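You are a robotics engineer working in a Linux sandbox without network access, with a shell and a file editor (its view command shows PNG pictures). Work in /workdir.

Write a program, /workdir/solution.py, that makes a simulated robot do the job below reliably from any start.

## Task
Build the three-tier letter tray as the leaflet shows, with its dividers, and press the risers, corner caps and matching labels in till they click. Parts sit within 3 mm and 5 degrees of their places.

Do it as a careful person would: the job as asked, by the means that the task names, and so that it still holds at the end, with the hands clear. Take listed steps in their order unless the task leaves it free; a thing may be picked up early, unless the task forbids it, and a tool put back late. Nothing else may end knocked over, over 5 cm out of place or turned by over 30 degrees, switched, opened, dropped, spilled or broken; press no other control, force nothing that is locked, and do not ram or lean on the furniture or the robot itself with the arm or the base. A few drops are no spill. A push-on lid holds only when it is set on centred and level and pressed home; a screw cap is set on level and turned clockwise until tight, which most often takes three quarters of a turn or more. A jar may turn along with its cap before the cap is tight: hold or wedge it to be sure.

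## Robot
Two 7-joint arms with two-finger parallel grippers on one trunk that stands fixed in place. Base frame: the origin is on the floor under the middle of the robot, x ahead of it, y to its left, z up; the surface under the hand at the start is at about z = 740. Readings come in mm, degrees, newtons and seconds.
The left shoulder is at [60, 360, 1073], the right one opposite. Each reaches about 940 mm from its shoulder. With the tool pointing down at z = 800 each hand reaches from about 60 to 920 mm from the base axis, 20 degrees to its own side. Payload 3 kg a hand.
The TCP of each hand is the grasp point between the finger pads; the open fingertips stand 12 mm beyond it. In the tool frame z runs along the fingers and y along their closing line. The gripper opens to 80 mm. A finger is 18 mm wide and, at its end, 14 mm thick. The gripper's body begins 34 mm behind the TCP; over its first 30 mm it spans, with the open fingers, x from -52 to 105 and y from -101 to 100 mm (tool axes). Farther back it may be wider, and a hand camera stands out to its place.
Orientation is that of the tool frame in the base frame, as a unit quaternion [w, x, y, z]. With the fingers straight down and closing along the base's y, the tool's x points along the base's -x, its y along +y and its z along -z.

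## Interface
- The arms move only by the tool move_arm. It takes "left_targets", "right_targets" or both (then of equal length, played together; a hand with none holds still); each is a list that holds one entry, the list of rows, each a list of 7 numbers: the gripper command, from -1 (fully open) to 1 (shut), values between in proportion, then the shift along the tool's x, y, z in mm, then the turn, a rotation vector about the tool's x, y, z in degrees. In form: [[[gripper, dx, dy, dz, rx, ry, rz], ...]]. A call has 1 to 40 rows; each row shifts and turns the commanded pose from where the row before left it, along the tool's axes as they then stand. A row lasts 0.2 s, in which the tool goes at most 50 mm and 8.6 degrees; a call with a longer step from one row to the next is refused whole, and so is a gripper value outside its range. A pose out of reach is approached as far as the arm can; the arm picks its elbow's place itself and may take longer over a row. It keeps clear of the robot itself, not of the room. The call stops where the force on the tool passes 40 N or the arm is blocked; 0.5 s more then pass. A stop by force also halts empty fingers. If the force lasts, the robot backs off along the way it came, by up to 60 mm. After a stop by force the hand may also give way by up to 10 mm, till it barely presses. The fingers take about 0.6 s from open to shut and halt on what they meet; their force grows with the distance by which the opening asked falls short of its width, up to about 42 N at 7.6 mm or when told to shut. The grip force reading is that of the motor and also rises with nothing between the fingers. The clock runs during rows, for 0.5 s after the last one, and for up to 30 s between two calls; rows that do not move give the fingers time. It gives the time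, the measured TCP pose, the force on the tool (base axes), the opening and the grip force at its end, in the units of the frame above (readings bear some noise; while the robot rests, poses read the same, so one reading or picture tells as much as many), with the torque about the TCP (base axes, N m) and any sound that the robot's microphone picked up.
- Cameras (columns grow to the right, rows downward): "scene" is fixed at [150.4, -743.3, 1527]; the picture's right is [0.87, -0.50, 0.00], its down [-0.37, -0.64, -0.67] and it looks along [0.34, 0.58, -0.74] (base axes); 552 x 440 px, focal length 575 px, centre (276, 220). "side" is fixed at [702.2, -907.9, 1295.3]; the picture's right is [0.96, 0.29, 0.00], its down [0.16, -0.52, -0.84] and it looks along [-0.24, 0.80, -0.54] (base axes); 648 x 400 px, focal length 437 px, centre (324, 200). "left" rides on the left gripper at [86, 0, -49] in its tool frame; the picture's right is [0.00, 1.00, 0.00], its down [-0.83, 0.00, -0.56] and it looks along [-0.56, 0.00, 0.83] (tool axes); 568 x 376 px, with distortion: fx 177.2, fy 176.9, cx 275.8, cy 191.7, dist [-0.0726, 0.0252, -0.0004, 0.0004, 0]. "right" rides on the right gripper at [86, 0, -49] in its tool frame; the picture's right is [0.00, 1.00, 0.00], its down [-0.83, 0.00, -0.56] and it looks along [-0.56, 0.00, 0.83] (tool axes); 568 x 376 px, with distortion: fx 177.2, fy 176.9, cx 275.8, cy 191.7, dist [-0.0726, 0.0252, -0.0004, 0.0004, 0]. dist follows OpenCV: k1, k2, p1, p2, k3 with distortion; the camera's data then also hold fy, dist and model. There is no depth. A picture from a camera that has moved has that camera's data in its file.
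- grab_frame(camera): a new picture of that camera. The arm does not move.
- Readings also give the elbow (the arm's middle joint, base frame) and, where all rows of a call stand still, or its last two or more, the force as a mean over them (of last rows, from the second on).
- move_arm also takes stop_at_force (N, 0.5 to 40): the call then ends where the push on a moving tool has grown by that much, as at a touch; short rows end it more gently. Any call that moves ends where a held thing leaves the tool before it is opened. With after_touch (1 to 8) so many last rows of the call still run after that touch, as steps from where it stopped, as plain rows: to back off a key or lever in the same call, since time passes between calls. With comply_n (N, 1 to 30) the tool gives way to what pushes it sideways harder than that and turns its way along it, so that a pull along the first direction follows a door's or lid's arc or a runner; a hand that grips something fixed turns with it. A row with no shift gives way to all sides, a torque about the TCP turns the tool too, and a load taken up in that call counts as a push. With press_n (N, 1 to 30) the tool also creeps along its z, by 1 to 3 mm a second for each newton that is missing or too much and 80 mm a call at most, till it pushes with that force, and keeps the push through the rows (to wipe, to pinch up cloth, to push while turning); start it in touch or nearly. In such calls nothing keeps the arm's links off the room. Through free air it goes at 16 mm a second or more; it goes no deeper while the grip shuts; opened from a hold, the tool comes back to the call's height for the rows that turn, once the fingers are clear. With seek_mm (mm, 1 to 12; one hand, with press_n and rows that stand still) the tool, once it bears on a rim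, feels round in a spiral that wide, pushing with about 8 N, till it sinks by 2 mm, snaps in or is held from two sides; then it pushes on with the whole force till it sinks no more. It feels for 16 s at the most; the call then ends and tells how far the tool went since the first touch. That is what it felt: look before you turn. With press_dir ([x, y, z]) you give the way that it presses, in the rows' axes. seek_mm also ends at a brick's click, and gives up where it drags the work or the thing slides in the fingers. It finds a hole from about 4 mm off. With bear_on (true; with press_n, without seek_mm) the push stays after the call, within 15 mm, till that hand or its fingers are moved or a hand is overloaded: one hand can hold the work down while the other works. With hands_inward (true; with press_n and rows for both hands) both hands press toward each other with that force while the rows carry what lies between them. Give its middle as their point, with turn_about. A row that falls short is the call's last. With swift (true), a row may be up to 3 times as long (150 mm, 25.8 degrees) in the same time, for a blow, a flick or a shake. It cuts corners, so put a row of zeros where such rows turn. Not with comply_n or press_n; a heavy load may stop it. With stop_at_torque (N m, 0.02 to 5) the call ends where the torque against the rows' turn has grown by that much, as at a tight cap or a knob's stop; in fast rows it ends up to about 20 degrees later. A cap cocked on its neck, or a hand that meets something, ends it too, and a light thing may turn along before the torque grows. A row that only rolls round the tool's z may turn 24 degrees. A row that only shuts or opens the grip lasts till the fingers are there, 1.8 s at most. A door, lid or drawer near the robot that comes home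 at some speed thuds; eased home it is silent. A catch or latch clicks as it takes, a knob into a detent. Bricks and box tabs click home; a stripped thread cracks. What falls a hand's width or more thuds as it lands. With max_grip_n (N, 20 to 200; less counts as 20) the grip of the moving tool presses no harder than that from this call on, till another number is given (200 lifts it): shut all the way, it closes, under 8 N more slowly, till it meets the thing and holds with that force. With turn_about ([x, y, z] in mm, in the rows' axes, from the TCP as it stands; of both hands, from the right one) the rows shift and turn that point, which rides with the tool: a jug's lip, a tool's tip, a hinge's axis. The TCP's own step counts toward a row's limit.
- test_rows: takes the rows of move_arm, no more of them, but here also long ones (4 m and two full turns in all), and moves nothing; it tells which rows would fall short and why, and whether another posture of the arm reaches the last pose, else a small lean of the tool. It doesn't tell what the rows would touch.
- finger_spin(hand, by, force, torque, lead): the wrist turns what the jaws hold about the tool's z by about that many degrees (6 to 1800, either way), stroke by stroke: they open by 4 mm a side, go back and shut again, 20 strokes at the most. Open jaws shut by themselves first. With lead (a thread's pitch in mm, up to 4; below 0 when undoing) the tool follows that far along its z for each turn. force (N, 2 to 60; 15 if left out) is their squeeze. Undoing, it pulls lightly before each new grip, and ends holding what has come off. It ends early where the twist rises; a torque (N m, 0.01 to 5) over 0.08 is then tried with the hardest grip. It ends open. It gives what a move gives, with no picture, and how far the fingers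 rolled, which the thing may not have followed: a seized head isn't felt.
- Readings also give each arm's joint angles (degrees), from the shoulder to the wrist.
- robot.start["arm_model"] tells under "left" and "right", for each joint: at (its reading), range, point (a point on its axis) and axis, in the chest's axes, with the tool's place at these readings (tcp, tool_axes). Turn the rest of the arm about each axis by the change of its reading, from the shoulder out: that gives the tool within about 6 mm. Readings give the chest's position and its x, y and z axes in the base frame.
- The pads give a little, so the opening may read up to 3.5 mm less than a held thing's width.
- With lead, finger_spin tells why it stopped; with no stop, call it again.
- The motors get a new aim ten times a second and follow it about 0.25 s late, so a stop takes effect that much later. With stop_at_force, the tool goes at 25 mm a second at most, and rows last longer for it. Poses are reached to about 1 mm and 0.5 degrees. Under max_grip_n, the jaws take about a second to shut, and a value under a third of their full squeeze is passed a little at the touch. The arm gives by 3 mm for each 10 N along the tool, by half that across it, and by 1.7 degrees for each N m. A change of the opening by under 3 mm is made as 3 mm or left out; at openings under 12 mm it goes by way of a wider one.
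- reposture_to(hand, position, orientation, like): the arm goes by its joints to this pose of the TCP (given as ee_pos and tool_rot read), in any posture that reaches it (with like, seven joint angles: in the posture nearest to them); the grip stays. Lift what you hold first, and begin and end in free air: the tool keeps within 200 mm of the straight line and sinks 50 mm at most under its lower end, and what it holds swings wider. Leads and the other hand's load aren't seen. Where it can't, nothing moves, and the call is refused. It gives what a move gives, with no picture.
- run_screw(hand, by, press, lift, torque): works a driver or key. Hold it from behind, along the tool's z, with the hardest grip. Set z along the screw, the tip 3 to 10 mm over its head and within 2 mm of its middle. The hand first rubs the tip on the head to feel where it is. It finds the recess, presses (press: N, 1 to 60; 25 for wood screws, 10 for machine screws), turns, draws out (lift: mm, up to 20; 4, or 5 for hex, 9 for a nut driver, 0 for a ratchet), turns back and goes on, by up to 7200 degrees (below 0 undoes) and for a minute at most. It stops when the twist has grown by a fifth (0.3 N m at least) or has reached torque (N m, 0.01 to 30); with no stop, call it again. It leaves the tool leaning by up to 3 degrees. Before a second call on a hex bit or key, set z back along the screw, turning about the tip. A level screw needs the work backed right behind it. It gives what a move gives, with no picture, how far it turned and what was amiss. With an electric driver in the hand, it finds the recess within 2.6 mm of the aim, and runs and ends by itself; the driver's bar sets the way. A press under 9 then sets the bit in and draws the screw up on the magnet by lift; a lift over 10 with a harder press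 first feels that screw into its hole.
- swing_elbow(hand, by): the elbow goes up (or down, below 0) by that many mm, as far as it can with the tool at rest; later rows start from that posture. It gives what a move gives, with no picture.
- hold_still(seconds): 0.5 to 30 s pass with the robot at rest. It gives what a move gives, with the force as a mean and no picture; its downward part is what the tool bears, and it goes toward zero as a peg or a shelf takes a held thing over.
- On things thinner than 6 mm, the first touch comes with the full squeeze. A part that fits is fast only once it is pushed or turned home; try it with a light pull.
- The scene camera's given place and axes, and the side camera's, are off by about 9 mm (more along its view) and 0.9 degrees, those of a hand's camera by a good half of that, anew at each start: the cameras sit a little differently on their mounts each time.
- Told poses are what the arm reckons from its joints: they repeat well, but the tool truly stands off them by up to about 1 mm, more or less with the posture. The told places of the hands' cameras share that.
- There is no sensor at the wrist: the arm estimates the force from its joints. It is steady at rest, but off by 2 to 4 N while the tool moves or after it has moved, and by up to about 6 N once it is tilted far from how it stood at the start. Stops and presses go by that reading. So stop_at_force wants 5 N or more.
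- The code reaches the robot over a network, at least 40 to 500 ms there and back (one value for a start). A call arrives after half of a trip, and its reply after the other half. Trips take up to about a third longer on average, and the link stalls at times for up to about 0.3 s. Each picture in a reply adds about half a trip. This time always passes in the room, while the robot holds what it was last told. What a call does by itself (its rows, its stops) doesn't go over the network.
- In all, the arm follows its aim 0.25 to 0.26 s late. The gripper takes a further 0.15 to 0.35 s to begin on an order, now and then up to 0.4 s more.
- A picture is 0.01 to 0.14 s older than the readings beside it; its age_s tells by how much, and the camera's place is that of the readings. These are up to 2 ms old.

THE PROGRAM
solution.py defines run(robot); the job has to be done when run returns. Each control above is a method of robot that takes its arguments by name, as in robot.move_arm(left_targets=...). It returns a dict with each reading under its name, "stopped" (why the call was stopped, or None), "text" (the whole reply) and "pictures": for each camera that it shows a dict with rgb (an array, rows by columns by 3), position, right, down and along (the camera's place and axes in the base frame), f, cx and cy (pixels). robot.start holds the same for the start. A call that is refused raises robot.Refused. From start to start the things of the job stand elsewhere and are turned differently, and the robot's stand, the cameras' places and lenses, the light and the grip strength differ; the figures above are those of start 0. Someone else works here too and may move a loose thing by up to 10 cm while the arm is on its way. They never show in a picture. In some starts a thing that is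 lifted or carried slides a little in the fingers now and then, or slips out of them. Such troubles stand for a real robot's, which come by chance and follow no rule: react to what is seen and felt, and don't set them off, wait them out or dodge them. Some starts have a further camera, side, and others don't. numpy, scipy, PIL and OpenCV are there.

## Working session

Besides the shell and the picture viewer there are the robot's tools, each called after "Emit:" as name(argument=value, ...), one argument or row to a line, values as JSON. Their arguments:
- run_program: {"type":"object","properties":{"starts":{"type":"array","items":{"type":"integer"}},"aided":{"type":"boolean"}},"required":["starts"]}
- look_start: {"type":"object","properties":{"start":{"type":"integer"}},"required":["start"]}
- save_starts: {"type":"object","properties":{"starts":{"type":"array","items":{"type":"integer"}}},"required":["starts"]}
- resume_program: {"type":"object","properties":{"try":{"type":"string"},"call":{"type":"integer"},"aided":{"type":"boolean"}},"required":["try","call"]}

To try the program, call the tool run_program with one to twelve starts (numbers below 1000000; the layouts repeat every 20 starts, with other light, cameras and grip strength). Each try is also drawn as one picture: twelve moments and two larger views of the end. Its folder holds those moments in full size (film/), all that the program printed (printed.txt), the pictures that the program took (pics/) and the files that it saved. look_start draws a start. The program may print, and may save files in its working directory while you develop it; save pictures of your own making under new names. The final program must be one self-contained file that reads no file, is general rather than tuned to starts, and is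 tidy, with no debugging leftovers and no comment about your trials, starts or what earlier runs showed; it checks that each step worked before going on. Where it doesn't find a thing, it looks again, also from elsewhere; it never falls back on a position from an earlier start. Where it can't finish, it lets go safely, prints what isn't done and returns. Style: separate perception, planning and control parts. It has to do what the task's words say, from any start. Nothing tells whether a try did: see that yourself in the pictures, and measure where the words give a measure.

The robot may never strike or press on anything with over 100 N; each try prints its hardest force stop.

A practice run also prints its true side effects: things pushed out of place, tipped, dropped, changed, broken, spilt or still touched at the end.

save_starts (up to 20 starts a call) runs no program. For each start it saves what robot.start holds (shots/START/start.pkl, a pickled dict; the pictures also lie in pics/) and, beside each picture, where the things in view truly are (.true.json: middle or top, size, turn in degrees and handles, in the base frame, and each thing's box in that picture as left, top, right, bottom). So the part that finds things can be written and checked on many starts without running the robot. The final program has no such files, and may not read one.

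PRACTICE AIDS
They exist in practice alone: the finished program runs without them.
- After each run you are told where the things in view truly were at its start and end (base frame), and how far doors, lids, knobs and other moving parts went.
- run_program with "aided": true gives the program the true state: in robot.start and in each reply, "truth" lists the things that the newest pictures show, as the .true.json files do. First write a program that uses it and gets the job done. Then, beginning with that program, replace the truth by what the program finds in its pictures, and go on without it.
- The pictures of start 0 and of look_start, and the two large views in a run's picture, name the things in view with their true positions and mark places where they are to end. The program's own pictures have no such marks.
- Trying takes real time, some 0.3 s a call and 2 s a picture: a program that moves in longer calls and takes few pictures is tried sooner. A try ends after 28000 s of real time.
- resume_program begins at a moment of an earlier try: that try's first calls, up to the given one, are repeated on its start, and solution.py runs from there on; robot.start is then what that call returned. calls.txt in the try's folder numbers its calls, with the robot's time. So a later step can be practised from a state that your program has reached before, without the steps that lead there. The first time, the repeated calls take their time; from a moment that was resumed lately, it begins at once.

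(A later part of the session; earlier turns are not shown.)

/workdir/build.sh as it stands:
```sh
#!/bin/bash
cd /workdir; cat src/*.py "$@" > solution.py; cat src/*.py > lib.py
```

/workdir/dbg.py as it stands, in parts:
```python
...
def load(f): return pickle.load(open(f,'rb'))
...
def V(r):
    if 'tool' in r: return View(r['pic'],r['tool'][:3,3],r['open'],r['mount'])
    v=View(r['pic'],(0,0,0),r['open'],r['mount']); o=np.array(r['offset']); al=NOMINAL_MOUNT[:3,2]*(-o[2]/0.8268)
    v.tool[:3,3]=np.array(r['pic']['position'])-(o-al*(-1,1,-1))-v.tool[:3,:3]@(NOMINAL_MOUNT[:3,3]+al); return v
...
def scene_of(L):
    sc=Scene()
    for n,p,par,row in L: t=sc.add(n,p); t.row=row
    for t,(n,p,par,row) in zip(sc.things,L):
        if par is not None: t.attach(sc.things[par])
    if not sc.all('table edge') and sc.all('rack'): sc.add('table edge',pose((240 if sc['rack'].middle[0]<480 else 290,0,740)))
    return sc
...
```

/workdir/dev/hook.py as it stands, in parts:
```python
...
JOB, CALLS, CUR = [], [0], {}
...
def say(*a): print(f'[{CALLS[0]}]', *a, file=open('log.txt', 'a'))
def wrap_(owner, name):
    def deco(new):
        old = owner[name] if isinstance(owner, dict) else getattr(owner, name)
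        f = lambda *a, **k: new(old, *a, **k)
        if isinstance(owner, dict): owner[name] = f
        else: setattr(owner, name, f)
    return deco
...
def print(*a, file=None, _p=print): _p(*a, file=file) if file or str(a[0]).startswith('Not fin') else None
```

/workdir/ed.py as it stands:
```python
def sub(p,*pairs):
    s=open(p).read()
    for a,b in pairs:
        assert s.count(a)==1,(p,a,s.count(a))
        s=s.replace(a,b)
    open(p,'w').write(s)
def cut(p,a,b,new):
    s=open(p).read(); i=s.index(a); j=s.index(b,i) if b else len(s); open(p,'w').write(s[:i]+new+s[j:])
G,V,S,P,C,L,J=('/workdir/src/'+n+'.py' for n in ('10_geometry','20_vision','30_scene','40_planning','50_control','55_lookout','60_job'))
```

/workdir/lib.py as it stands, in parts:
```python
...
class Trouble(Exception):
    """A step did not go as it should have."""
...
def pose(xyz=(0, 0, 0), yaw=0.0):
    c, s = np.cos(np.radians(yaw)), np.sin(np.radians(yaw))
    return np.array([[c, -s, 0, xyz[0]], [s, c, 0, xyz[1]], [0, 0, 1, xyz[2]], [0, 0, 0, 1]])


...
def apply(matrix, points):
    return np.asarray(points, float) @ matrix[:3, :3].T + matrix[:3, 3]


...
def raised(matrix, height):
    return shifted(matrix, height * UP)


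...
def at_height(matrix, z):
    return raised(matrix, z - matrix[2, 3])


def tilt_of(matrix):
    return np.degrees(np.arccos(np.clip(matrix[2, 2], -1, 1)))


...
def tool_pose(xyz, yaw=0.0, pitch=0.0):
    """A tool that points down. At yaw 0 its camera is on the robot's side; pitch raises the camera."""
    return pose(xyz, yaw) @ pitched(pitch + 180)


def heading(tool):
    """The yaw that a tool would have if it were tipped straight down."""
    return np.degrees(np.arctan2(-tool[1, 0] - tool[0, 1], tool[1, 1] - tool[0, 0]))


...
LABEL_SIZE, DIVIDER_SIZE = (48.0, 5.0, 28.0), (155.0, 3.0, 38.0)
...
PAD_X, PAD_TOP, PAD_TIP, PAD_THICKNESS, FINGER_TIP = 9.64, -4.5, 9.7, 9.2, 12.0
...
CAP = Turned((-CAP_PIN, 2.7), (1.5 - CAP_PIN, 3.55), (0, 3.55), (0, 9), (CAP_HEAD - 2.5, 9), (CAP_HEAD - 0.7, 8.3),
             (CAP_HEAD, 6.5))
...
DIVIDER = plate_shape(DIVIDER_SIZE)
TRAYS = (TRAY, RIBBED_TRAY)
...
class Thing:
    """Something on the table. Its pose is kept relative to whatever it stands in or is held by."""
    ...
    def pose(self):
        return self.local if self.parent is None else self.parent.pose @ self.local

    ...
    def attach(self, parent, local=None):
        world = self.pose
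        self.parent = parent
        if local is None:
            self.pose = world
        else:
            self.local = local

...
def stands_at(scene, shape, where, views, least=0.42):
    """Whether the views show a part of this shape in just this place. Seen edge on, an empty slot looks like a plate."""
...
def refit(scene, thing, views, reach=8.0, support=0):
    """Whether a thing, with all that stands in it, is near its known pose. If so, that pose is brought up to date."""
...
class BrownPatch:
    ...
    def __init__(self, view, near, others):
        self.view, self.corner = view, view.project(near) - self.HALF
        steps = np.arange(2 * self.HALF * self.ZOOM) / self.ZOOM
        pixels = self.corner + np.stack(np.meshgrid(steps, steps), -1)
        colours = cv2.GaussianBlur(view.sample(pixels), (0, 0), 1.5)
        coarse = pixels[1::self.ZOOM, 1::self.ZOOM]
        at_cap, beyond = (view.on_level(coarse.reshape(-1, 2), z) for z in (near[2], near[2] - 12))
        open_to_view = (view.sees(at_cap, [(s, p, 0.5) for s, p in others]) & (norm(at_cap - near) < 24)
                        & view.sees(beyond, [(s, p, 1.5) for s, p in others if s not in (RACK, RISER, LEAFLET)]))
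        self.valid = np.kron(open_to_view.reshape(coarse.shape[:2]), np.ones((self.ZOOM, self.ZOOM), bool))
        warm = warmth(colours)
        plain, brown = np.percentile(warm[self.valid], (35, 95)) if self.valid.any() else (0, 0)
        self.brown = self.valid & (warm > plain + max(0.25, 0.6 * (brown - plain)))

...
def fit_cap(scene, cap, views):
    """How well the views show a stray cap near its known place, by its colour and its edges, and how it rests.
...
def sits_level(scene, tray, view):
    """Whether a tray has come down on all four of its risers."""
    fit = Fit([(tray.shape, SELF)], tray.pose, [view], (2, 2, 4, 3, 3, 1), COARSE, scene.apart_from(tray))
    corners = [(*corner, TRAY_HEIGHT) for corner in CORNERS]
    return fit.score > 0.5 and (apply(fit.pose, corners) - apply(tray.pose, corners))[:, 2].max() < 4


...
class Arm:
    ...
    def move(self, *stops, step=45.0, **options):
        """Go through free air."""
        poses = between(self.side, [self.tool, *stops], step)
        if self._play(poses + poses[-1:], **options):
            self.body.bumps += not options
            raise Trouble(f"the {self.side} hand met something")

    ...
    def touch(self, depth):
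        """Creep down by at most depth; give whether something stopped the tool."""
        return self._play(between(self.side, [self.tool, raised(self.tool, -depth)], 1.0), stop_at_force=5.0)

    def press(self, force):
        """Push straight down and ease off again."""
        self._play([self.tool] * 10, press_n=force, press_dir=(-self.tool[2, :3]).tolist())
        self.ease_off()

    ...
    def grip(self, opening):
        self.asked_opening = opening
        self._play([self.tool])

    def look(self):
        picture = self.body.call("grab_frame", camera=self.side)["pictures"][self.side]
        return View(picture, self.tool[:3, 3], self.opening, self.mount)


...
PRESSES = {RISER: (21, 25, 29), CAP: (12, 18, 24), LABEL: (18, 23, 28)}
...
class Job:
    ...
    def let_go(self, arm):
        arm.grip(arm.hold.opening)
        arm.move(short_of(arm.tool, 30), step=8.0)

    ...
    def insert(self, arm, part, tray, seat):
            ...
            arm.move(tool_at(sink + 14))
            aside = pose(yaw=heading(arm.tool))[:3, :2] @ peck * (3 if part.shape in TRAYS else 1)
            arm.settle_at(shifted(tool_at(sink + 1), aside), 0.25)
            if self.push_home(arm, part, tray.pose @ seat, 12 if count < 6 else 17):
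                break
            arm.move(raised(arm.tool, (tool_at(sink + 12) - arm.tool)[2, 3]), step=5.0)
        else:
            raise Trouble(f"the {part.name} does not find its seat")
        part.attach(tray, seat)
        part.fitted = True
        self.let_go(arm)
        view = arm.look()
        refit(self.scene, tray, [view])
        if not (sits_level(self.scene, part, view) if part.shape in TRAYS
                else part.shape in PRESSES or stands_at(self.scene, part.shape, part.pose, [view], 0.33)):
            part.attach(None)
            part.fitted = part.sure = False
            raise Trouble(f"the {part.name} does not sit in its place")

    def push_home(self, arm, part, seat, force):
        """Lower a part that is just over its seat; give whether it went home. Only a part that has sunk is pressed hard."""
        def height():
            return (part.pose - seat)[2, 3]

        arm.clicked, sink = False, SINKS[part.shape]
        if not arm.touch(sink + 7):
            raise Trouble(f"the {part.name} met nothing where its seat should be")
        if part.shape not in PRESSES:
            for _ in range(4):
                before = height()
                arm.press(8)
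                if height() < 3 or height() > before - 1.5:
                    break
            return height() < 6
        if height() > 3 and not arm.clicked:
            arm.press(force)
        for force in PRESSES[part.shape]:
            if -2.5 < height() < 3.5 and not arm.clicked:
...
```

View /workdir/v/a.png

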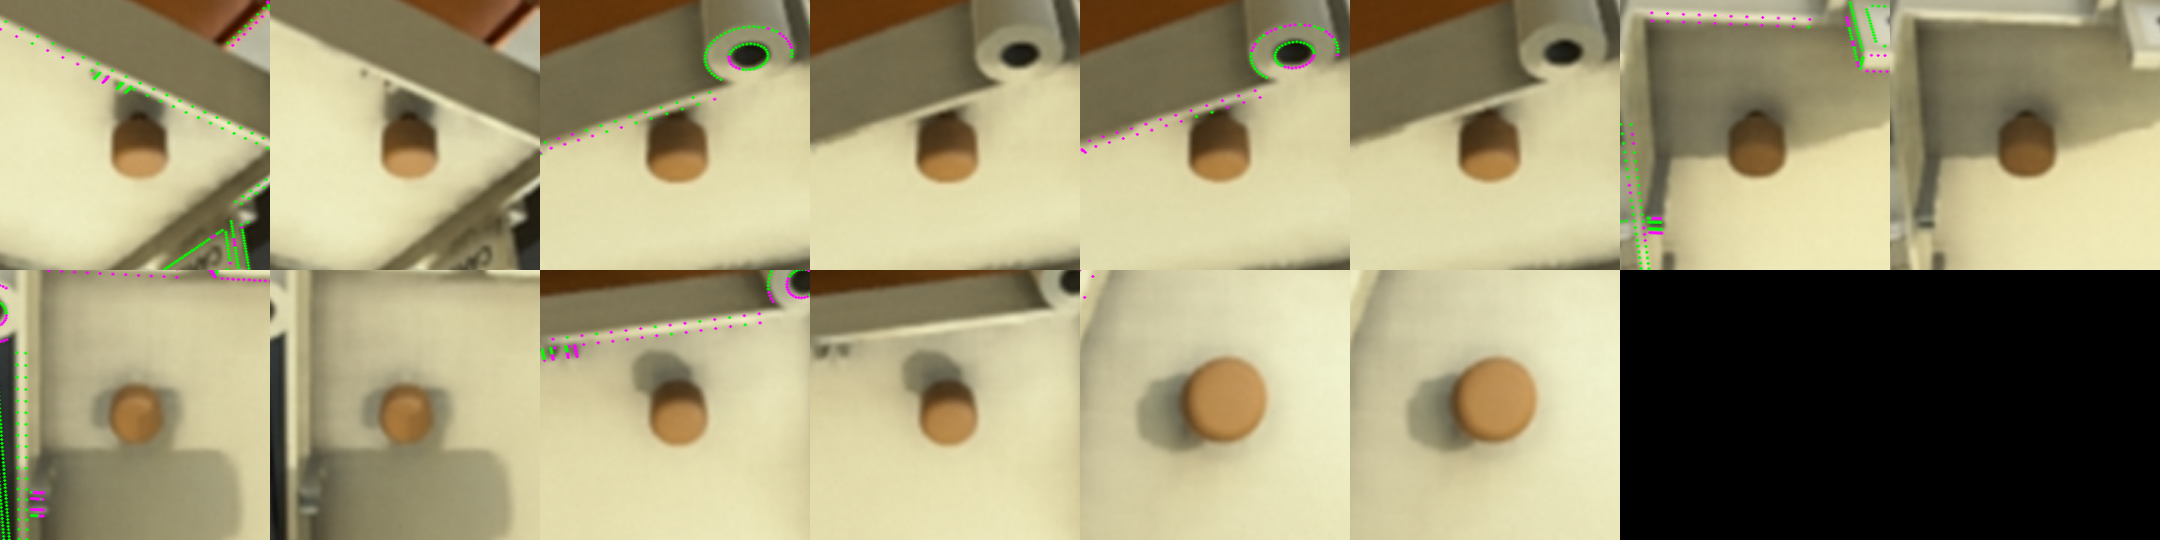

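```bash
cd /workdir && python - <<'E'
from ed import *
sub(S,("for z in (near[2], near[2] - 12))","for z in (near[2], near[2] - 8))"))
sub(J,('''        part.attach(tray, seat)
        part.fitted = True
        self.let_go(arm)
        view = arm.look()
        refit(self.scene, tray, [view])
        if not (sits_level(self.scene, part, view) if part.shape in TRAYS
                else part.shape in PRESSES or stands_at(self.scene, part.shape, part.pose, [view], 0.33)):
            part.attach(None)
            part.fitted = part.sure = False
            raise Trouble(f"the {part.name} does not sit in its place")
''','''        part.attach(tray, seat)
        part.fitted = True
        self.let_go(arm)
        view = arm.look()
        refit(self.scene, tray, [view])
        if part.shape in TRAYS:
            part.fitted = sits_level(self.scene, part, view)
        elif part.shape is DIVIDER:
            part.fitted = stands_at(self.scene, DIVIDER, part.pose, [view], 0.33) and self.press_ends(arm, part)
        if not part.fitted:
            part.attach(None)
            part.sure = False
            raise Trouble(f"the {part.name} does not sit in its place")

    def press_ends(self, arm, divider):
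        """Press both ends of a divider down with the fingertips; give whether both are then at their height."""
        arm.grip(0)
        errors = []
        for along in (-55, 55):
            on_top = tool_pose(apply(divider.pose, (along, 0, DIVIDER_SIZE[2] + FINGER_TIP)), heading(arm.tool))
            arm.move(at_height(arm.tool, on_top[2, 3] + 24), raised(on_top, 24), step=20.0)
            if arm.touch(30):
                arm.press(10)
            errors.append((arm.tool - on_top)[2, 3])
        arm.move(raised(arm.tool, 30))
        return max(np.abs(errors)) < 3.5
'''),('''        if part.shape not in PRESSES:
            for _ in range(4):
''','''        if part.shape is DIVIDER and height() > 12:       # one end is caught, and a push would only tip it
            return False
        if part.shape not in PRESSES:
            for _ in range(4):
'''))
E
./build.sh; cat > t84.py <<'E'
from dbg import *
import sys
for cs in ((603,606),(709,712)):
    R=[load(f'runs/033_start423/v{c:04d}.pkl') for c in cs]; sc=scene_of(R[-1]['scene'])
    cap=Thing('cap',CAP,pose((469,-65,905))); cap.sure=False
    m,w=fit_cap(sc,cap,[V(r) for r in R]); print(round(m,2),w[:3,3],round(tilt_of(w)))
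E
python t84.py; sed -n 1,40p t32.py | cut -c1-200; grep -n "'press'\|'touch'" -A2 dev/hook.py | cut -c1-260
```

```text
0.82 [468.8  -63.97 896.22] 0
0.84 [468.87 -64.18 896.18] 0
from dbg import *
import glob,re
from multiprocessing import Pool
def cases():
    out=[]
    for d in sorted(glob.glob('runs/02[1-9]_start*')):
        fs=sorted(glob.glob(d+'/v*.pkl')); calls=[int(f[-8:-4]) for f in fs]
        for l in open(d+'/log.txt'):
            m=re.match(r'\[(\d+)\]   cap (\S+) \[(.*?)\] tilt (\d+)',l)
            if m and int(m[1]) in calls and float(m[2])>0.5:
                i=calls.index(int(m[1]))
                if 'inspect' in load(fs[i])['by']: out.append((fs[i-1:i+1],np.array(m[3].split(),float),int(m[4])))
    return out
def one(c):
    fs,p,t0=c; rs=[load(f) for f in fs]; vs=[V(r) for r in rs]; sc=scene_of(rs[1]['scene'])
    cap=Thing('cap',CAP,pose(p)); sc.things=[t for t in sc.things if t.shape is not CAP or norm(t.middle-cap.middle)>25]+[cap]
    res=[]
    for tilt in CAP_RESTS:
        m,w=fit_cap(sc,cap,vs,[tilt]); fr=pose(apply(w,CAP.middle)); f=Fit([(CAP,inv(fr)@w)],fr,vs,(1,1,.3,1,1,8),FINE,sc.apart_from(cap))
        res.append((m,f.score,f.support,f.pose@inv(fr)@w))
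    b=int(np.argmax([r[0]+r[1]*0.5 for r in res]))
    im=np.hstack([crop_at(v,cap.middle,20,2) for v in vs]); cv2.putText(im,f'{t0}>{CAP_RESTS[b]}',(2,12),0,0.45,(255,255,255))
    return f'{fs[1][5:-4]} {t0}>{CAP_RESTS[b]} '+' | '.join(f'{r[0]:.2f} {r[1]:.2f}' for r in res),im
if __name__=='__main__':
    C_=cases(); pickle.dump(C_,open('capcases.pkl','wb'))
    with Pool(8) as p: R=p.map(one,C_)
    for i,(t,_) in enumerate(R): print(i,t)
    ims=[r[1] for r in R]
    while len(ims)%7: ims.append(ims[0]*0)
    cv2.imwrite('v/a.png',np.vstack([np.hstack(ims[k:k+7]) for k in range(0,len(ims),7)]))
76:@wrap_(Arm, 'touch')
77-def _(old, self, *a): b = off(self); q = CUR['rep'][self.side + '_ft_torque']; y = yawoff(self); r = old(self, *a); say('  touch', b, '->', off(self), 'lean', round(norm(lean(self.tool))), r, 'yaw', y, yawoff(self), 'T', (np.array(CUR['rep'][self.side + '_f
78:@wrap_(Arm, 'press')
79-def _(old, self, *a): old(self, *a); say('  press', a, self.clicked, off(self))
80-def save_state(job):
```

```bash
cd /workdir && cat build.sh && wc -l src/*.py && cat dev/hook.py && ls runs | tail -5
```

```text
#!/bin/bash
cd /workdir; cat src/*.py "$@" > solution.py; cat src/*.py > lib.py
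    35 src/00_head.py
   420 src/10_geometry.py
   362 src/20_vision.py
   541 src/30_scene.py
   452 src/40_planning.py
   164 src/50_control.py
   184 src/55_lookout.py
   348 src/60_job.py
  2506 total


import pickle, time, sys, traceback, os
np.set_printoptions(precision=2, suppress=True, linewidth=200)
JOB, CALLS, CUR = [], [0], {}
def dump_scene(scene):
    return [(t.name, t.pose, scene.things.index(t.parent) if t.parent in scene.things else None, t.row) for t in scene.things]
def say(*a): print(f'[{CALLS[0]}]', *a, file=open('log.txt', 'a'))
def wrap_(owner, name):
    def deco(new):
        old = owner[name] if isinstance(owner, dict) else getattr(owner, name)
        f = lambda *a, **k: new(old, *a, **k)
        if isinstance(owner, dict): owner[name] = f
        else: setattr(owner, name, f)
    return deco
G = globals()
@wrap_(Body, 'call')
def _(old, self, n, **k):
    CALLS[0] += 1; rep = old(self, n, **k)
    if 'left_ft_torque' in rep: CUR['rep'] = rep
    if 'truth' in rep: CUR['truth'] = rep['truth']
    if n == 'grab_frame':
        arm = self.arms[k['camera']]
        by = [f.name for f in traceback.extract_stack() if f.name not in ('<lambda>', '_')][-6:]
        pickle.dump(dict(pic=rep['pictures'][arm.side], open=arm.opening, mount=arm.mount, tool=arm.tool, side=arm.side, call=CALLS[0], scene=dump_scene(self.scene), truth=rep.get('truth'), by=by), open(f'v{CALLS[0]:04d}.pkl', 'wb'))
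    elif n == 'test_rows':
        if 'short' in rep['text']: say('  test', rep['text'][:200])
    else:
        print(CALLS[0], n, *[np.round(np.r_[rep[h + '_ee_pos'], rep[h + '_joint angles']]).astype(int).tolist() for h in SIDES if h + '_ee_pos' in rep], file=open('joints.txt', 'a'))
        extra = [l for l in rep['text'].split('\n') if l and not l.startswith(('stops so', 'left_', 'right_', 'time_s', 'chest', 'left joints', 'right joints', 'truth'))]
        if extra and not (k.get('stop_at_force') == 5.0 and len(extra) == 1 and 'stopped' in extra[0]): say('  #', str(extra)[:260])
    return rep
@wrap_(Job, '__init__')
def _(old, self, robot): JOB[:] = [self]; old(self, robot)
@wrap_(Trouble, '__init__')
def _(old, self, *a): say('TROUBLE', *a); old(self, *a)
@wrap_(Lost, '__init__')
def _(old, self, *a): say('TROUBLE LOST', *a); old(self, *a)
@wrap_(G, 'locate')
def _(old, *a, **k): CUR['fit'] = old(*a, **k); return CUR['fit']
@wrap_(G, 'refit')
def _(old, scene, thing, *a, **k):
    p = thing.pose; r = old(scene, thing, *a, **k); f = CUR['fit']; say('  refit', thing.name, difference(thing.pose, p), f'{f.score:.2f} {f.support:.0f}'); return r
@wrap_(G, 'fit_in_hand')
def _(old, part, *a): r = old(part, *a); CUR.setdefault('hand', []).append(r[0]); say('  inhand', part.name, difference(r[1], part.pose), f'{r[0].score:.2f} {r[0].support:.0f}') if len(a[2]) == 1 else 0; return r
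@wrap_(G, 'refit_held')
def _(old, scene, part, view):
    CUR['hand'] = []; p = part.local; r = old(scene, part, view); f = CUR['hand'][0]; say('  held', part.name, difference(part.local, p), f'{f.score:.2f} {f.support:.0f} {max(f.score for f in CUR["hand"]):.2f}', r); return r
@wrap_(G, 'fit_cap')
def _(old, *a): r = old(*a); say('  cap', round(r[0], 2), r[1][:3, 3], 'tilt', round(tilt_of(r[1])), 'yaw', round(yaw_of(r[1] @ pitched(-tilt_of(r[1]))))); return r
@wrap_(G, 'fit_fallen')
def _(old, scene, part, *a): r = old(scene, part, *a); say('  fallen', part.name, round(r[0], 2), apply(r[1], part.shape.middle), 'z', r[1][:3, 2], 'x', r[1][:3, 0]); return r
@wrap_(G, 'likely_places')
def _(old, scene, part, *a): r = old(scene, part, *a); say('  likely', [apply(w, part.shape.middle).round().tolist() for w in r[:4]]); return r
@wrap_(Job, 'pick')
def _(old, self, part, plan):
    p, g = part.pose, part.pose @ plan.hold.tool
    say('PICK', part.name, p[:3, 3].round(), plan.side, 'hd', round(heading(g)), 'lean', round(norm(lean(g))), 'w', plan.hold.width, 'cost', round(plan.cost, 1), 'HANDOVER' * bool(plan.second), 'cpu', round(time.process_time()))
    return old(self, part, plan)
@wrap_(Job, 'close_on')
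def _(old, self, arm, part, hold):
    e = untwist(inv(part.pose @ hold.tool) @ arm.tool)[:3]
    CUR['e'] = e; return old(self, arm, part, hold)
@wrap_(Arm, 'grip')
def _(old, self, w): old(self, w); say('  closed', self.opening, CUR.get('e')) if w == 0 else 0
@wrap_(Job, 'set_down')
def _(old, self, arm, part, goal): say('SETDOWN', part.name, goal[:3, 3].round()); return old(self, arm, part, goal)
@wrap_(Job, 'insert')
def _(old, self, arm, part, tray, seat):
    CUR.update(part=part, tray=tray, seat=seat)
    try: r = old(self, arm, part, tray, seat); say('DONE', part.name); return r
    finally: CUR.pop('part')
def yawoff(arm): return round((difference(CUR['part'].pose, CUR['tray'].pose @ CUR['seat'])[5] + 90) % 180 - 90, 2) if 'part' in CUR else 0
def off(arm):
    return pose(yaw=heading(arm.tool))[:3, :3].T @ (CUR['part'].pose[:3, 3] - (CUR['tray'].pose @ CUR['seat'])[:3, 3]) if 'part' in CUR else arm.tool[:3, 3]
@wrap_(Arm, 'touch')
def _(old, self, *a): b = off(self); q = CUR['rep'][self.side + '_ft_torque']; y = yawoff(self); r = old(self, *a); say('  touch', b, '->', off(self), 'lean', round(norm(lean(self.tool))), r, 'yaw', y, yawoff(self), 'T', (np.array(CUR['rep'][self.side + '_ft_torque']) - q) @ self.tool[:3, :3]); return r
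@wrap_(Arm, 'press')
def _(old, self, *a): old(self, *a); say('  press', a, self.clicked, off(self))
def save_state(job):
    T = job.scene.things
    st = dict(things=[(t.name, t.local, T.index(t.parent) if t.parent in T else None, t.row, t.fitted, t.sure) for t in T], bare=job.scene.bare, steps=len(job.steps),
              arms={s: (a.mount, 0, a.asked_opening) for s, a in job.body.arms.items()}, call=CALLS[0])
    pickle.dump(st, open(f'state{CALLS[0]:04d}.pkl', 'wb'))
def load_scene(scene, st):
    for n, local, par, row, fitted, sure in st['things']:
        t = scene.add(n, local); t.row, t.fitted, t.sure = row, fitted, sure
    for t, e in zip(scene.things, st['things']): t.parent = None if e[2] is None else scene.things[e[2]]
    scene.bare = st['bare']; return scene
def load_state(job, st):
    load_scene(job.scene, st); job.steps = STEPS[len(STEPS) - st['steps']:]
    for s, a in job.body.arms.items(): a.mount, _, a.asked_opening = st['arms'][s]
    CALLS[0] = st['call']
@wrap_(Lookout, 'catch_up')
def _(old, self, step): save_state(JOB[0]); return old(self, step)
@wrap_(G, 'sits_level')
def _(old, scene, tray, view):
    fit = Fit([(tray.shape, SELF)], tray.pose, [view], (2, 2, 4, 3, 3, 1), COARSE, scene.apart_from(tray)); c = [(*k, 30) for k in CORNERS]
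    say('  level', (apply(fit.pose, c) - apply(tray.pose, c))[:, 2], round(fit.score, 2)); return old(scene, tray, view)
@wrap_(G, 'find_loose_tray')
def _(old, scene, tray, views): r = old(scene, tray, views); say('  loose', tray.name, r, tray.middle, 'tilt', round(tilt_of(tray.pose)), 'yaw', round(yaw_of(tray.pose))); return r
@wrap_(Job, 'slide_stack')
def _(old, self, s): p = self.scene['teal tray'].middle; r = old(self, s); say('TROUBLE SLID', len(s), r, (self.scene['teal tray'].middle - p).round()[:2]); return r

@wrap_(G, 'stands_at')
def _(old, *a): r = old(*a); say('  stands_at', a[2][:3, 3].round(), r) if len(a) > 4 and (a[4] == 0.33 or r and len(a[3]) > 1) else 0; return r

def print(*a, file=None, _p=print): _p(*a, file=file) if file or str(a[0]).startswith('Not fin') else None
033_start438
033_start444
033_start446
033_start452
033_start455
```

```bash
cd /workdir && grep -n "def \|^class " src/60_job.py && grep -n "def press_ends" -A32 src/60_job.py
```

```text
15:class Job:
16:    def __init__(self, robot):
26:    def tries(self, side, tool):
29:    def choose(self, part, plans):
31:        def tries(plan):
38:    def close_on(self, arm, part, hold):
49:    def steady(self, arm, cap):
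61:    def reach_for(self, part, plan):
77:    def pick(self, part, plan):
85:    def hand_over(self, giver, part, plan):
113:    def let_go(self, arm):
117:    def set_down(self, arm, part, goal):
130:    def look_at_seat(self, arm, part, tray, seat, height):
151:    def insert(self, arm, part, tray, seat):
159:        def tool_at(height):
186:    def press_ends(self, arm, divider):
199:    def push_home(self, arm, part, seat, force):
201:        def height():
236:    def shift(self, part, urgent):
244:    def slide_stack(self, shifts):
266:    def dislodge(self, part, urgent):
273:    def slide_stack_back(self):
280:    def make_room(self):
288:    def fetch(self, seat):
299:    def clear_hands(self):
317:    def do(self, step):
333:    def build(self):
340:def run(robot):
186:    def press_ends(self, arm, divider):
187-        """Press both ends of a divider down with the fingertips; give whether both are then at their height."""
188-        arm.grip(0)
189-        errors = []
190-        for along in (-55, 55):
191-            on_top = tool_pose(apply(divider.pose, (along, 0, DIVIDER_SIZE[2] + FINGER_TIP)), heading(arm.tool))
192-            arm.move(at_height(arm.tool, on_top[2, 3] + 24), raised(on_top, 24), step=20.0)
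193-            if arm.touch(30):
194-                arm.press(10)
195-            errors.append((arm.tool - on_top)[2, 3])
196-        arm.move(raised(arm.tool, 30))
197-        return max(np.abs(errors)) < 3.5
198-
199-    def push_home(self, arm, part, seat, force):
200-        """Lower a part that is just over its seat; give whether it went home. Only a part that has sunk is pressed hard."""
201-        def height():
202-            return (part.pose - seat)[2, 3]
203-
204-        arm.clicked, sink = False, SINKS[part.shape]
205-        if not arm.touch(sink + 7):
206-            raise Trouble(f"the {part.name} met nothing where its seat should be")
207-        if part.shape is DIVIDER and height() > 12:       # one end is caught, and a push would only tip it
208-            return False
209-        if part.shape not in PRESSES:
210-            for _ in range(4):
211-                before = height()
212-                arm.press(8)
213-                if height() < 3 or height() > before - 1.5:
214-                    break
215-            return height() < 6
216-        if height() > 3 and not arm.clicked:
217-            arm.press(force)
218-        for force in PRESSES[part.shape]:
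```

```bash
cd /workdir && cat src/60_job.py
```

```text
# ============================================================================= job

ATTEMPTS, MOST_BUMPS = 12, 4
# How far each part goes down from first touching its seat, and how hard it is pressed till it clicks.
SINKS = {RISER: RISER_PIN, CAP: CAP_PIN, LABEL: POCKET_TOP - POCKET_FLOOR, DIVIDER: TRAY_HEIGHT - SLOT_FLOOR,
         TRAY: RISER_TOP - RISER_BODY, RIBBED_TRAY: RISER_TOP - RISER_BODY}
PRESSES = {RISER: (21, 25, 29), CAP: (12, 18, 24), LABEL: (18, 23, 28)}
# Where to try next, along the tool's x and y, when a part lands beside its hole.
PECKS = [(0, 0), (0, 0), (0.7, 0), (-0.7, 0), (0, 0.6), (0, -0.6), (1.4, 0), (-1.4, 0),
         (0.7, 0.8), (-0.7, -0.8), (0.7, -0.8), (-0.7, 0.8), (2.3, 0), (-2.3, 0)]


class Job:
    def __init__(self, robot):
        self.scene = Scene()
        self.body = Body(robot, self.scene)
        self.lookout = Lookout(self.body)
        self.steps = list(STEPS)
        self.visits = []            # (side, tool) wherever a hand has set out to take or leave something for this step
        self.stack_home = None      # where the stack stood before it was slid aside

    # ------------------------------------------------------------ taking and letting go

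    def tries(self, side, tool):
        return sum(side == other and norm(difference(tool, there)) < 10 for other, there in self.visits)

    def choose(self, part, plans):
        """The first of the plans that the arms can follow; those that have failed before come last."""
        def tries(plan):
            return self.tries(plan.side, part.pose @ plan.hold.tool)

        for arm in self.body.arms.values():
            self.body.stand_aside(arm)
        return next((plan for plan in fresh_first(itertools.islice(plans, 15), tries) if self.body.can_do(part, plan)), None)

    def close_on(self, arm, part, hold):
        """Shut the jaws on a part, which they centre and square between them."""
        arm.grip(0)
        if abs(arm.opening - hold.width) > hold.slack:
            arm.grip(hold.opening)
            part.sure = False
            raise Trouble(f"the fingers missed the {part.name}")
        off = untwist(inv(arm.tool) @ part.pose @ hold.tool)
        part.attach(arm, twist(off * (1, 0, 1, 0, 1, 0)) @ inv(hold.tool))
        arm.hold, arm.level = hold, hold.tool if hold.from_top else arm.tool

    def steady(self, arm, cap):
        """Stop a cap that spins on the spot by pinching it for a moment."""
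        head = apply(cap.pose, (0, 0, 5))
        pinch = tool_pose((*head[:2], self.scene.floor_under(head) + 3 + FINGER_TIP), heading(arm.tool))
        if np.isfinite(Obstacles(self.scene.apart_from(cap)).cost(arm.side, pinch, 34)):
            arm.asked_opening, cap.sure = 34, False
            arm.move(raised(pinch, 25))
            arm.settle_at(pinch, 1.0)
            for opening in (0, 22, 34):
                arm.grip(opening)
            arm.move(raised(pinch, 25), step=8.0)

    def reach_for(self, part, plan):
        """Bring the open fingers round a part as planned; give that arm."""
        arm, planned = self.body.arms[plan.side], part.pose @ plan.hold.tool
        arm.asked_opening = plan.hold.opening
        self.visits.append((arm.side, planned))
        self.body.travel(arm, short_of(planned, 60 if part.shape in TRAYS else 25))
        if not self.lookout.confirm(arm, part):
            raise Trouble(f"the {part.name} is not where it was")
        moved = difference(part.pose @ plan.hold.tool, planned)
        if part.shape is CAP and norm(moved[3:]) > 15:
            self.steady(arm, part)
        if norm(moved[:3]) > 10 or norm(moved[3:]) > 15:
            raise Trouble(f"the {part.name} has moved")
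        arm.settle_at(part.pose @ plan.hold.tool, 0.5)
        return arm

    def pick(self, part, plan):
        arm = self.reach_for(part, plan)
        if part.shape in (LABEL, DIVIDER) and not plan.hold.from_top and arm.touch(4):
            arm.ease_off(0.2)
        self.close_on(arm, part, plan.hold)
        arm.move(raised(arm.tool, 12), step=4.0)
        return arm

    def hand_over(self, giver, part, plan):
        """Turn a part up and pass it to the other hand; give that arm."""
        taker = self.body.arms[OPPOSITE[giver.side]]
        self.body.travel(giver, plan.goal @ inv(part.local))
        view = giver.look()
        if not refit_held(self.scene, part, view):
            raise Trouble(f"the {part.name} is awry in the fingers")
        if part.shape is RISER and seems_upside_down(self.scene, part, view):
            part.pose = end_for_end(RISER, part.pose)
            raise Trouble("the riser is the wrong way up")
        taker.asked_opening = plan.second.opening
        grasp = part.pose @ plan.second.tool
        self.body.travel(taker, backed_off(grasp, 150))
        taker.move(backed_off(grasp, 20), step=20.0)
        view = taker.look()
        fit, where = fit_in_hand(part, part.pose, view, [(fingers(round(giver.opening)), giver.tool)], (1, 1, 1, 1, 1, 1))
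        if fit.score > 0.5:
            part.pose = at_likely_distance(part, where, view)
        grasp = part.pose @ plan.second.tool
        taker.move(backed_off(grasp, 2), step=4.0, stop_at_force=10)
        for distance in (1, 0):
            taker.move(backed_off(grasp, distance))
        self.close_on(taker, part, plan.second)
        giver.grip(plan.hold.opening)
        giver.move(backed_off(giver.tool, 30), step=5.0)
        self.body.stand_aside(giver)
        return taker

    def let_go(self, arm):
        arm.grip(arm.hold.opening)
        arm.move(short_of(arm.tool, 30), step=8.0)

    def set_down(self, arm, part, goal):
        self.visits.append((arm.side, goal @ inv(part.local)))
        self.body.travel(arm, raised(goal @ inv(part.local), 15))
        if arm.touch(25):
            arm.ease_off()
        part.attach(None)
        part.sure, part.handled = False, True
        self.let_go(arm)
        if part.shape in SMALL:
            self.lookout.inspect(part)

    # ------------------------------------------------------------ seating

    def look_at_seat(self, arm, part, tray, seat, height):
        """Hold a part over its seat and see where both are."""
        for _ in range(3):
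            tool = raised(tray.pose @ seat, height) @ inv(part.local)
            if part.shape in TRAYS:                 # aside, or it would hide the risers
                tool = tool @ pose((0, 55 * np.sign(part.local[1, 3]), 0))
            elif part.shape is DIVIDER:             # aside, or its end would merge with the wall
                tool = shifted(tool, 16 * pose(yaw=heading(tool))[:3, 0])
            elif part.shape is LABEL:               # aside, or its edges would merge with the pocket's
                tool = shifted(tool, -10 * tray.pose[:3, 1])
            self.body.travel(arm, tool)
            view, before = arm.look(), part.local
            by_ends = part.shape is LABEL and arm.hold.width > LABEL_SIZE[2]      # then it tips without showing how far
            if not refit_held(self.scene, part, view) or by_ends and mismatch(LABEL, before, part.local) > 1.3:
                raise Trouble(f"the {part.name} is awry in the fingers")
            if refit(self.scene, tray, [view], reach=5):
                return
            self.lookout.relocate(tray)
            self.body.free(arm.side)
        raise Trouble(f"the {tray.name} does not show under the {part.name}")

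    def insert(self, arm, part, tray, seat):
        """Bring the held part into a seat of a tray and press it home."""
        held = arm.hold._replace(tool=inv(part.local))
        _, where = best_seating(self.body.obstacles(arm), arm.side, part.shape, held, tray.pose @ seat)
        if where is None:
            raise Trouble(f"there is no way to seat the {part.name}")
        seat, sink = inv(tray.pose) @ where, SINKS[part.shape]

        def tool_at(height):
            return raised(tray.pose @ seat, height) @ inv(part.local)

        for count, peck in enumerate(PECKS):
            self.look_at_seat(arm, part, tray, seat, sink + (15 if count else 32))
            arm.move(tool_at(sink + 14))
            aside = pose(yaw=heading(arm.tool))[:3, :2] @ peck * (3 if part.shape in TRAYS else 1)
            arm.settle_at(shifted(tool_at(sink + 1), aside), 0.25)
            if self.push_home(arm, part, tray.pose @ seat, 12 if count < 6 else 17):
                break
            arm.move(raised(arm.tool, (tool_at(sink + 12) - arm.tool)[2, 3]), step=5.0)
        else:
            raise Trouble(f"the {part.name} does not find its seat")
        part.attach(tray, seat)
        part.fitted = True
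        self.let_go(arm)
        view = arm.look()
        refit(self.scene, tray, [view])
        if part.shape in TRAYS:
            part.fitted = sits_level(self.scene, part, view)
        elif part.shape is DIVIDER:
            part.fitted = stands_at(self.scene, DIVIDER, part.pose, [view], 0.33) and self.press_ends(arm, part)
        if not part.fitted:
            part.attach(None)
            part.sure = False
            raise Trouble(f"the {part.name} does not sit in its place")

    def press_ends(self, arm, divider):
        """Press both ends of a divider down with the fingertips; give whether both are then at their height."""
        arm.grip(0)
        errors = []
        for along in (-55, 55):
            on_top = tool_pose(apply(divider.pose, (along, 0, DIVIDER_SIZE[2] + FINGER_TIP)), heading(arm.tool))
            arm.move(at_height(arm.tool, on_top[2, 3] + 24), raised(on_top, 24), step=20.0)
            if arm.touch(30):
                arm.press(10)
            errors.append((arm.tool - on_top)[2, 3])
        arm.move(raised(arm.tool, 30))
        return max(np.abs(errors)) < 3.5

    def push_home(self, arm, part, seat, force):
        """Lower a part that is just over its seat; give whether it went home. Only a part that has sunk is pressed hard."""
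        def height():
            return (part.pose - seat)[2, 3]

        arm.clicked, sink = False, SINKS[part.shape]
        if not arm.touch(sink + 7):
            raise Trouble(f"the {part.name} met nothing where its seat should be")
        if part.shape is DIVIDER and height() > 12:       # one end is caught, and a push would only tip it
            return False
        if part.shape not in PRESSES:
            for _ in range(4):
                before = height()
                arm.press(8)
                if height() < 3 or height() > before - 1.5:
                    break
            return height() < 6
        if height() > 3 and not arm.clicked:
            arm.press(force)
        for force in PRESSES[part.shape]:
            if -2.5 < height() < 3.5 and not arm.clicked:
                arm.press(force)
        if height() < 2 and not arm.clicked and part.shape is not LABEL:
            if refit_held(self.scene, part, arm.look()) and height() < 2:
                if part.shape is RISER:             # only its long pin goes in so easily
                    part.pose = end_for_end(RISER, part.pose)
                raise Trouble(f"the {part.name} goes down without a click")
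            return False
        error = height() - (sink - 1.0)
        if height() > 3.5 and abs(error) > 0.7 and not arm.clicked:
            # It rests on the rim, which tells how far from the camera it really is.
            sight = part.pose[:3, 3] - (arm.tool @ arm.mount)[:3, 3]
            part.pose = shifted(part.pose, -np.clip(error, -4, 4) * sight / min(sight[2], -50))
        return arm.clicked

    # ------------------------------------------------------------ the steps

    def shift(self, part, urgent):
        """Move a part to where there is more room; give whether it could be taken at all."""
        plan = self.choose(part, shifting_plans(self.scene, part, self.steps, urgent))
        if plan:
            self.set_down(self.pick(part, plan), part, plan.goal)
            self.lookout.catch_up(self.steps)
        return plan is not None

    def slide_stack(self, shifts):
        """Slide the stack by its top tray, by the first of these shifts that can be made; give whether one could."""
        base, top = self.scene.stack()[0], self.scene.stack()[-1]
        for shift in shifts:
            way = sliding_way(self.scene, shift)
            plan = way and self.choose(top, sliding_plans(self.scene, shift))
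            if plan:
                break
        else:
            return False
        arm = self.reach_for(top, plan)
        arm.grip(0)
        arm.hold, start, top.sure = plan.hold, arm.tool, False
        try:
            arm.move(*(shifted(start, stop) for stop in way), step=4.0, stop_at_force=15)
        finally:
            base.pose = shifted(base.pose, (arm.tool - start)[:3, 3] * (1, 1, 0))
            self.let_go(arm)
        top.sure = refit(self.scene, top, [arm.look()])
        self.lookout.catch_up(self.steps)
        return True

    def dislodge(self, part, urgent):
        """Move a part to where there is more room. If the stack hems it in, that is slid aside first."""
        if not self.shift(part, urgent) and urgent:
            self.stack_home = self.scene["teal tray"].middle if self.stack_home is None else self.stack_home
            if self.slide_stack(freeing_shifts(self.scene, part)[:4]):
                self.shift(part, urgent)

    def slide_stack_back(self):
        """Bring the stack back to where it stood, once no stray is left there."""
        home = self.stack_home
        if home is not None and all(norm((part.middle - home)[:2]) > 200 for part in self.scene.strays()):
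            shift, self.stack_home = home - self.scene["teal tray"].middle, None
            self.slide_stack([share * shift for share in (1, 0.8, 0.5) if share * norm(shift) > 8])

    def make_room(self):
        """Move the parts that cannot be taken to their seats from where they are, now or when the stack has grown."""
        for part in list(self.scene.things):
            wanted = not part.fitted and any(step.name == part.name for step in self.steps)
            if wanted and part.shape in SMALL and (part.shape is not RISER or part.parent is None):
                if not any(seating_plans(*foreseen(self.scene, part, self.steps))):
                    self.dislodge(part, urgent=part.parent is None)

    def fetch(self, seat):
        """Take up a part for the next step; give the arm that holds it ready, and the part."""
        parts = taking_order(self.scene, self.steps)
        for part in parts:
            plan = self.choose(part, seating_plans(self.scene, part, seat))
            if plan:
                arm = self.pick(part, plan)
                return (self.hand_over(arm, part, plan) if plan.second else arm), part
        self.dislodge(parts[0], urgent=True)
        raise Trouble(f"no {parts[0].name} could be taken from where it was")

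    def clear_hands(self):
        """Bring both hands out of the way, and set down what they still hold."""
        self.body.check_loads()
        for arm in self.lookout.free_arms():
            self.body.stand_aside(arm)
        for arm in self.body.arms.values():
            part = self.body.load(arm)
            if part:
                turned, hold = arm.level @ part.local, arm.hold._replace(tool=inv(part.local))
                places = itertools.islice(resting_places(self.scene, part, turned), 80)
                _, goal = best_setting_down(self.body.obstacles(arm), arm.side, hold,
                                            (place for place in places if not self.tries(arm.side, place @ hold.tool)))
                if goal is None:
                    self.body.stand_aside(arm)
                    goal = resting(part.shape, part.pose, part.middle[:2], self.scene.floor_under(part.middle))
                self.set_down(arm, part, goal)
                self.body.stand_aside(arm)

    def do(self, step):
        tray, self.visits = self.scene[step.tray], []
        for _ in range(ATTEMPTS):
            try:
                self.clear_hands()
                self.lookout.catch_up(self.steps)
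                self.make_room()
                self.slide_stack_back()
                arm, part = self.fetch(tray.pose @ step.seat)
                return self.insert(arm, part, tray, step.seat)
            except Trouble as trouble:
                print(f"{step.name}: {trouble}")
                if self.body.bumps > MOST_BUMPS:
                    break
        raise Lost(f"the {step.name} could not be fitted")

    def build(self):
        self.lookout.survey()
        while self.steps:
            self.do(self.steps[0])
            self.steps.pop(0)


def run(robot):
    job = Job(robot)
    try:
        job.build()
    except (Trouble, Lost) as trouble:
        print(f"Not finished, because {trouble}. Left to fit:", ", ".join(step.name for step in job.steps))
    for _ in range(4):
        with contextlib.suppress(Trouble, Lost):
            job.clear_hands()
```

```bash
cd /workdir && cat >> dev/hook.py <<'E'

@wrap_(Job, 'press_ends')
def _(old, self, arm, divider):
    CUR['div'] = divider; r = old(self, arm, divider); CUR.pop('div'); say('ENDS', r); return r
@wrap_(Arm, 'press')
def _(old, self, *a):
    old(self, *a)
    if 'div' in CUR: say('  endheight', round(self.tool[2, 3] - apply(CUR['div'].pose, (0, 0, DIVIDER_SIZE[2] + FINGER_TIP))[2], 1))
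E
./build.sh dev/hook.py && python -c "import solution" && cat lg.py
```

```text
import sys,re
# compact log: one line per pick; -q leaves out plain successes
quiet='-q' in sys.argv
def out(line):
    if line and not (quiet and '!!' not in line and 'HAND' not in line and 'SETD' not in line and line.count(' t')<3): print(line[:420])
for d in sys.argv[1:]:
    if d=='-q': continue
    print('==',d); line=''; last=None; n=0
    for l in open(d+'/log.txt'):
        c,r=re.match(r'\[(\d+)\] (.*)',l.rstrip()).groups() if l.startswith('[') else ('',l)
        r=r.strip()
        if r.startswith('PICK'):
            m=re.match(r'PICK (.*?) \[.*?\] (\w)\w+ hd (\S+) lean (\S+) w (\S+) cost (\S+) (\w*) ?cpu',r); out(line); last=None
            line=f'[{c}] {m[1]} {m[2]} l{m[4]} w{float(m[5]):.0f} {m[7][:4]}'
        elif r.startswith('touch'):
            z=re.findall(r'\[(.*?)\]',r); line+=' t%.1f'%float(z[1].split()[2])
        elif r.startswith('press'):
            m=re.match(r'press \((\d+),\) (\w+) \[(.*?)\]',r); line+=' p%s%.1f'%('*' if m[2]=='True' else ':',float(m[3].split()[2]))
        elif r.startswith('TROUBLE'):
            t=re.sub(r'the (\w+ label|riser|cap|divider) |no (\w+ label|riser|cap|divider) ',lambda m:'' if m[1] else 'no ',r[8:]).replace('could be taken from where it was','plan').replace(' ','_')
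            if t!=last and 'purpose' not in t and 'SKIP' not in t: line+=f' !![{c}]'+re.sub('_+','_',t)
            last=t
        elif r.startswith('fallen'): m=re.search(r'(\d\.\d+) \[(.*?)\]',r); line+=' F%s@%s'%(m[1],','.join(str(round(float(x))) for x in m[2].split()))
        elif r.startswith('SETDOWN'): line+=' SETDOWN'
        elif r.startswith('DONE'): line+=' OK'
    out(line)
```

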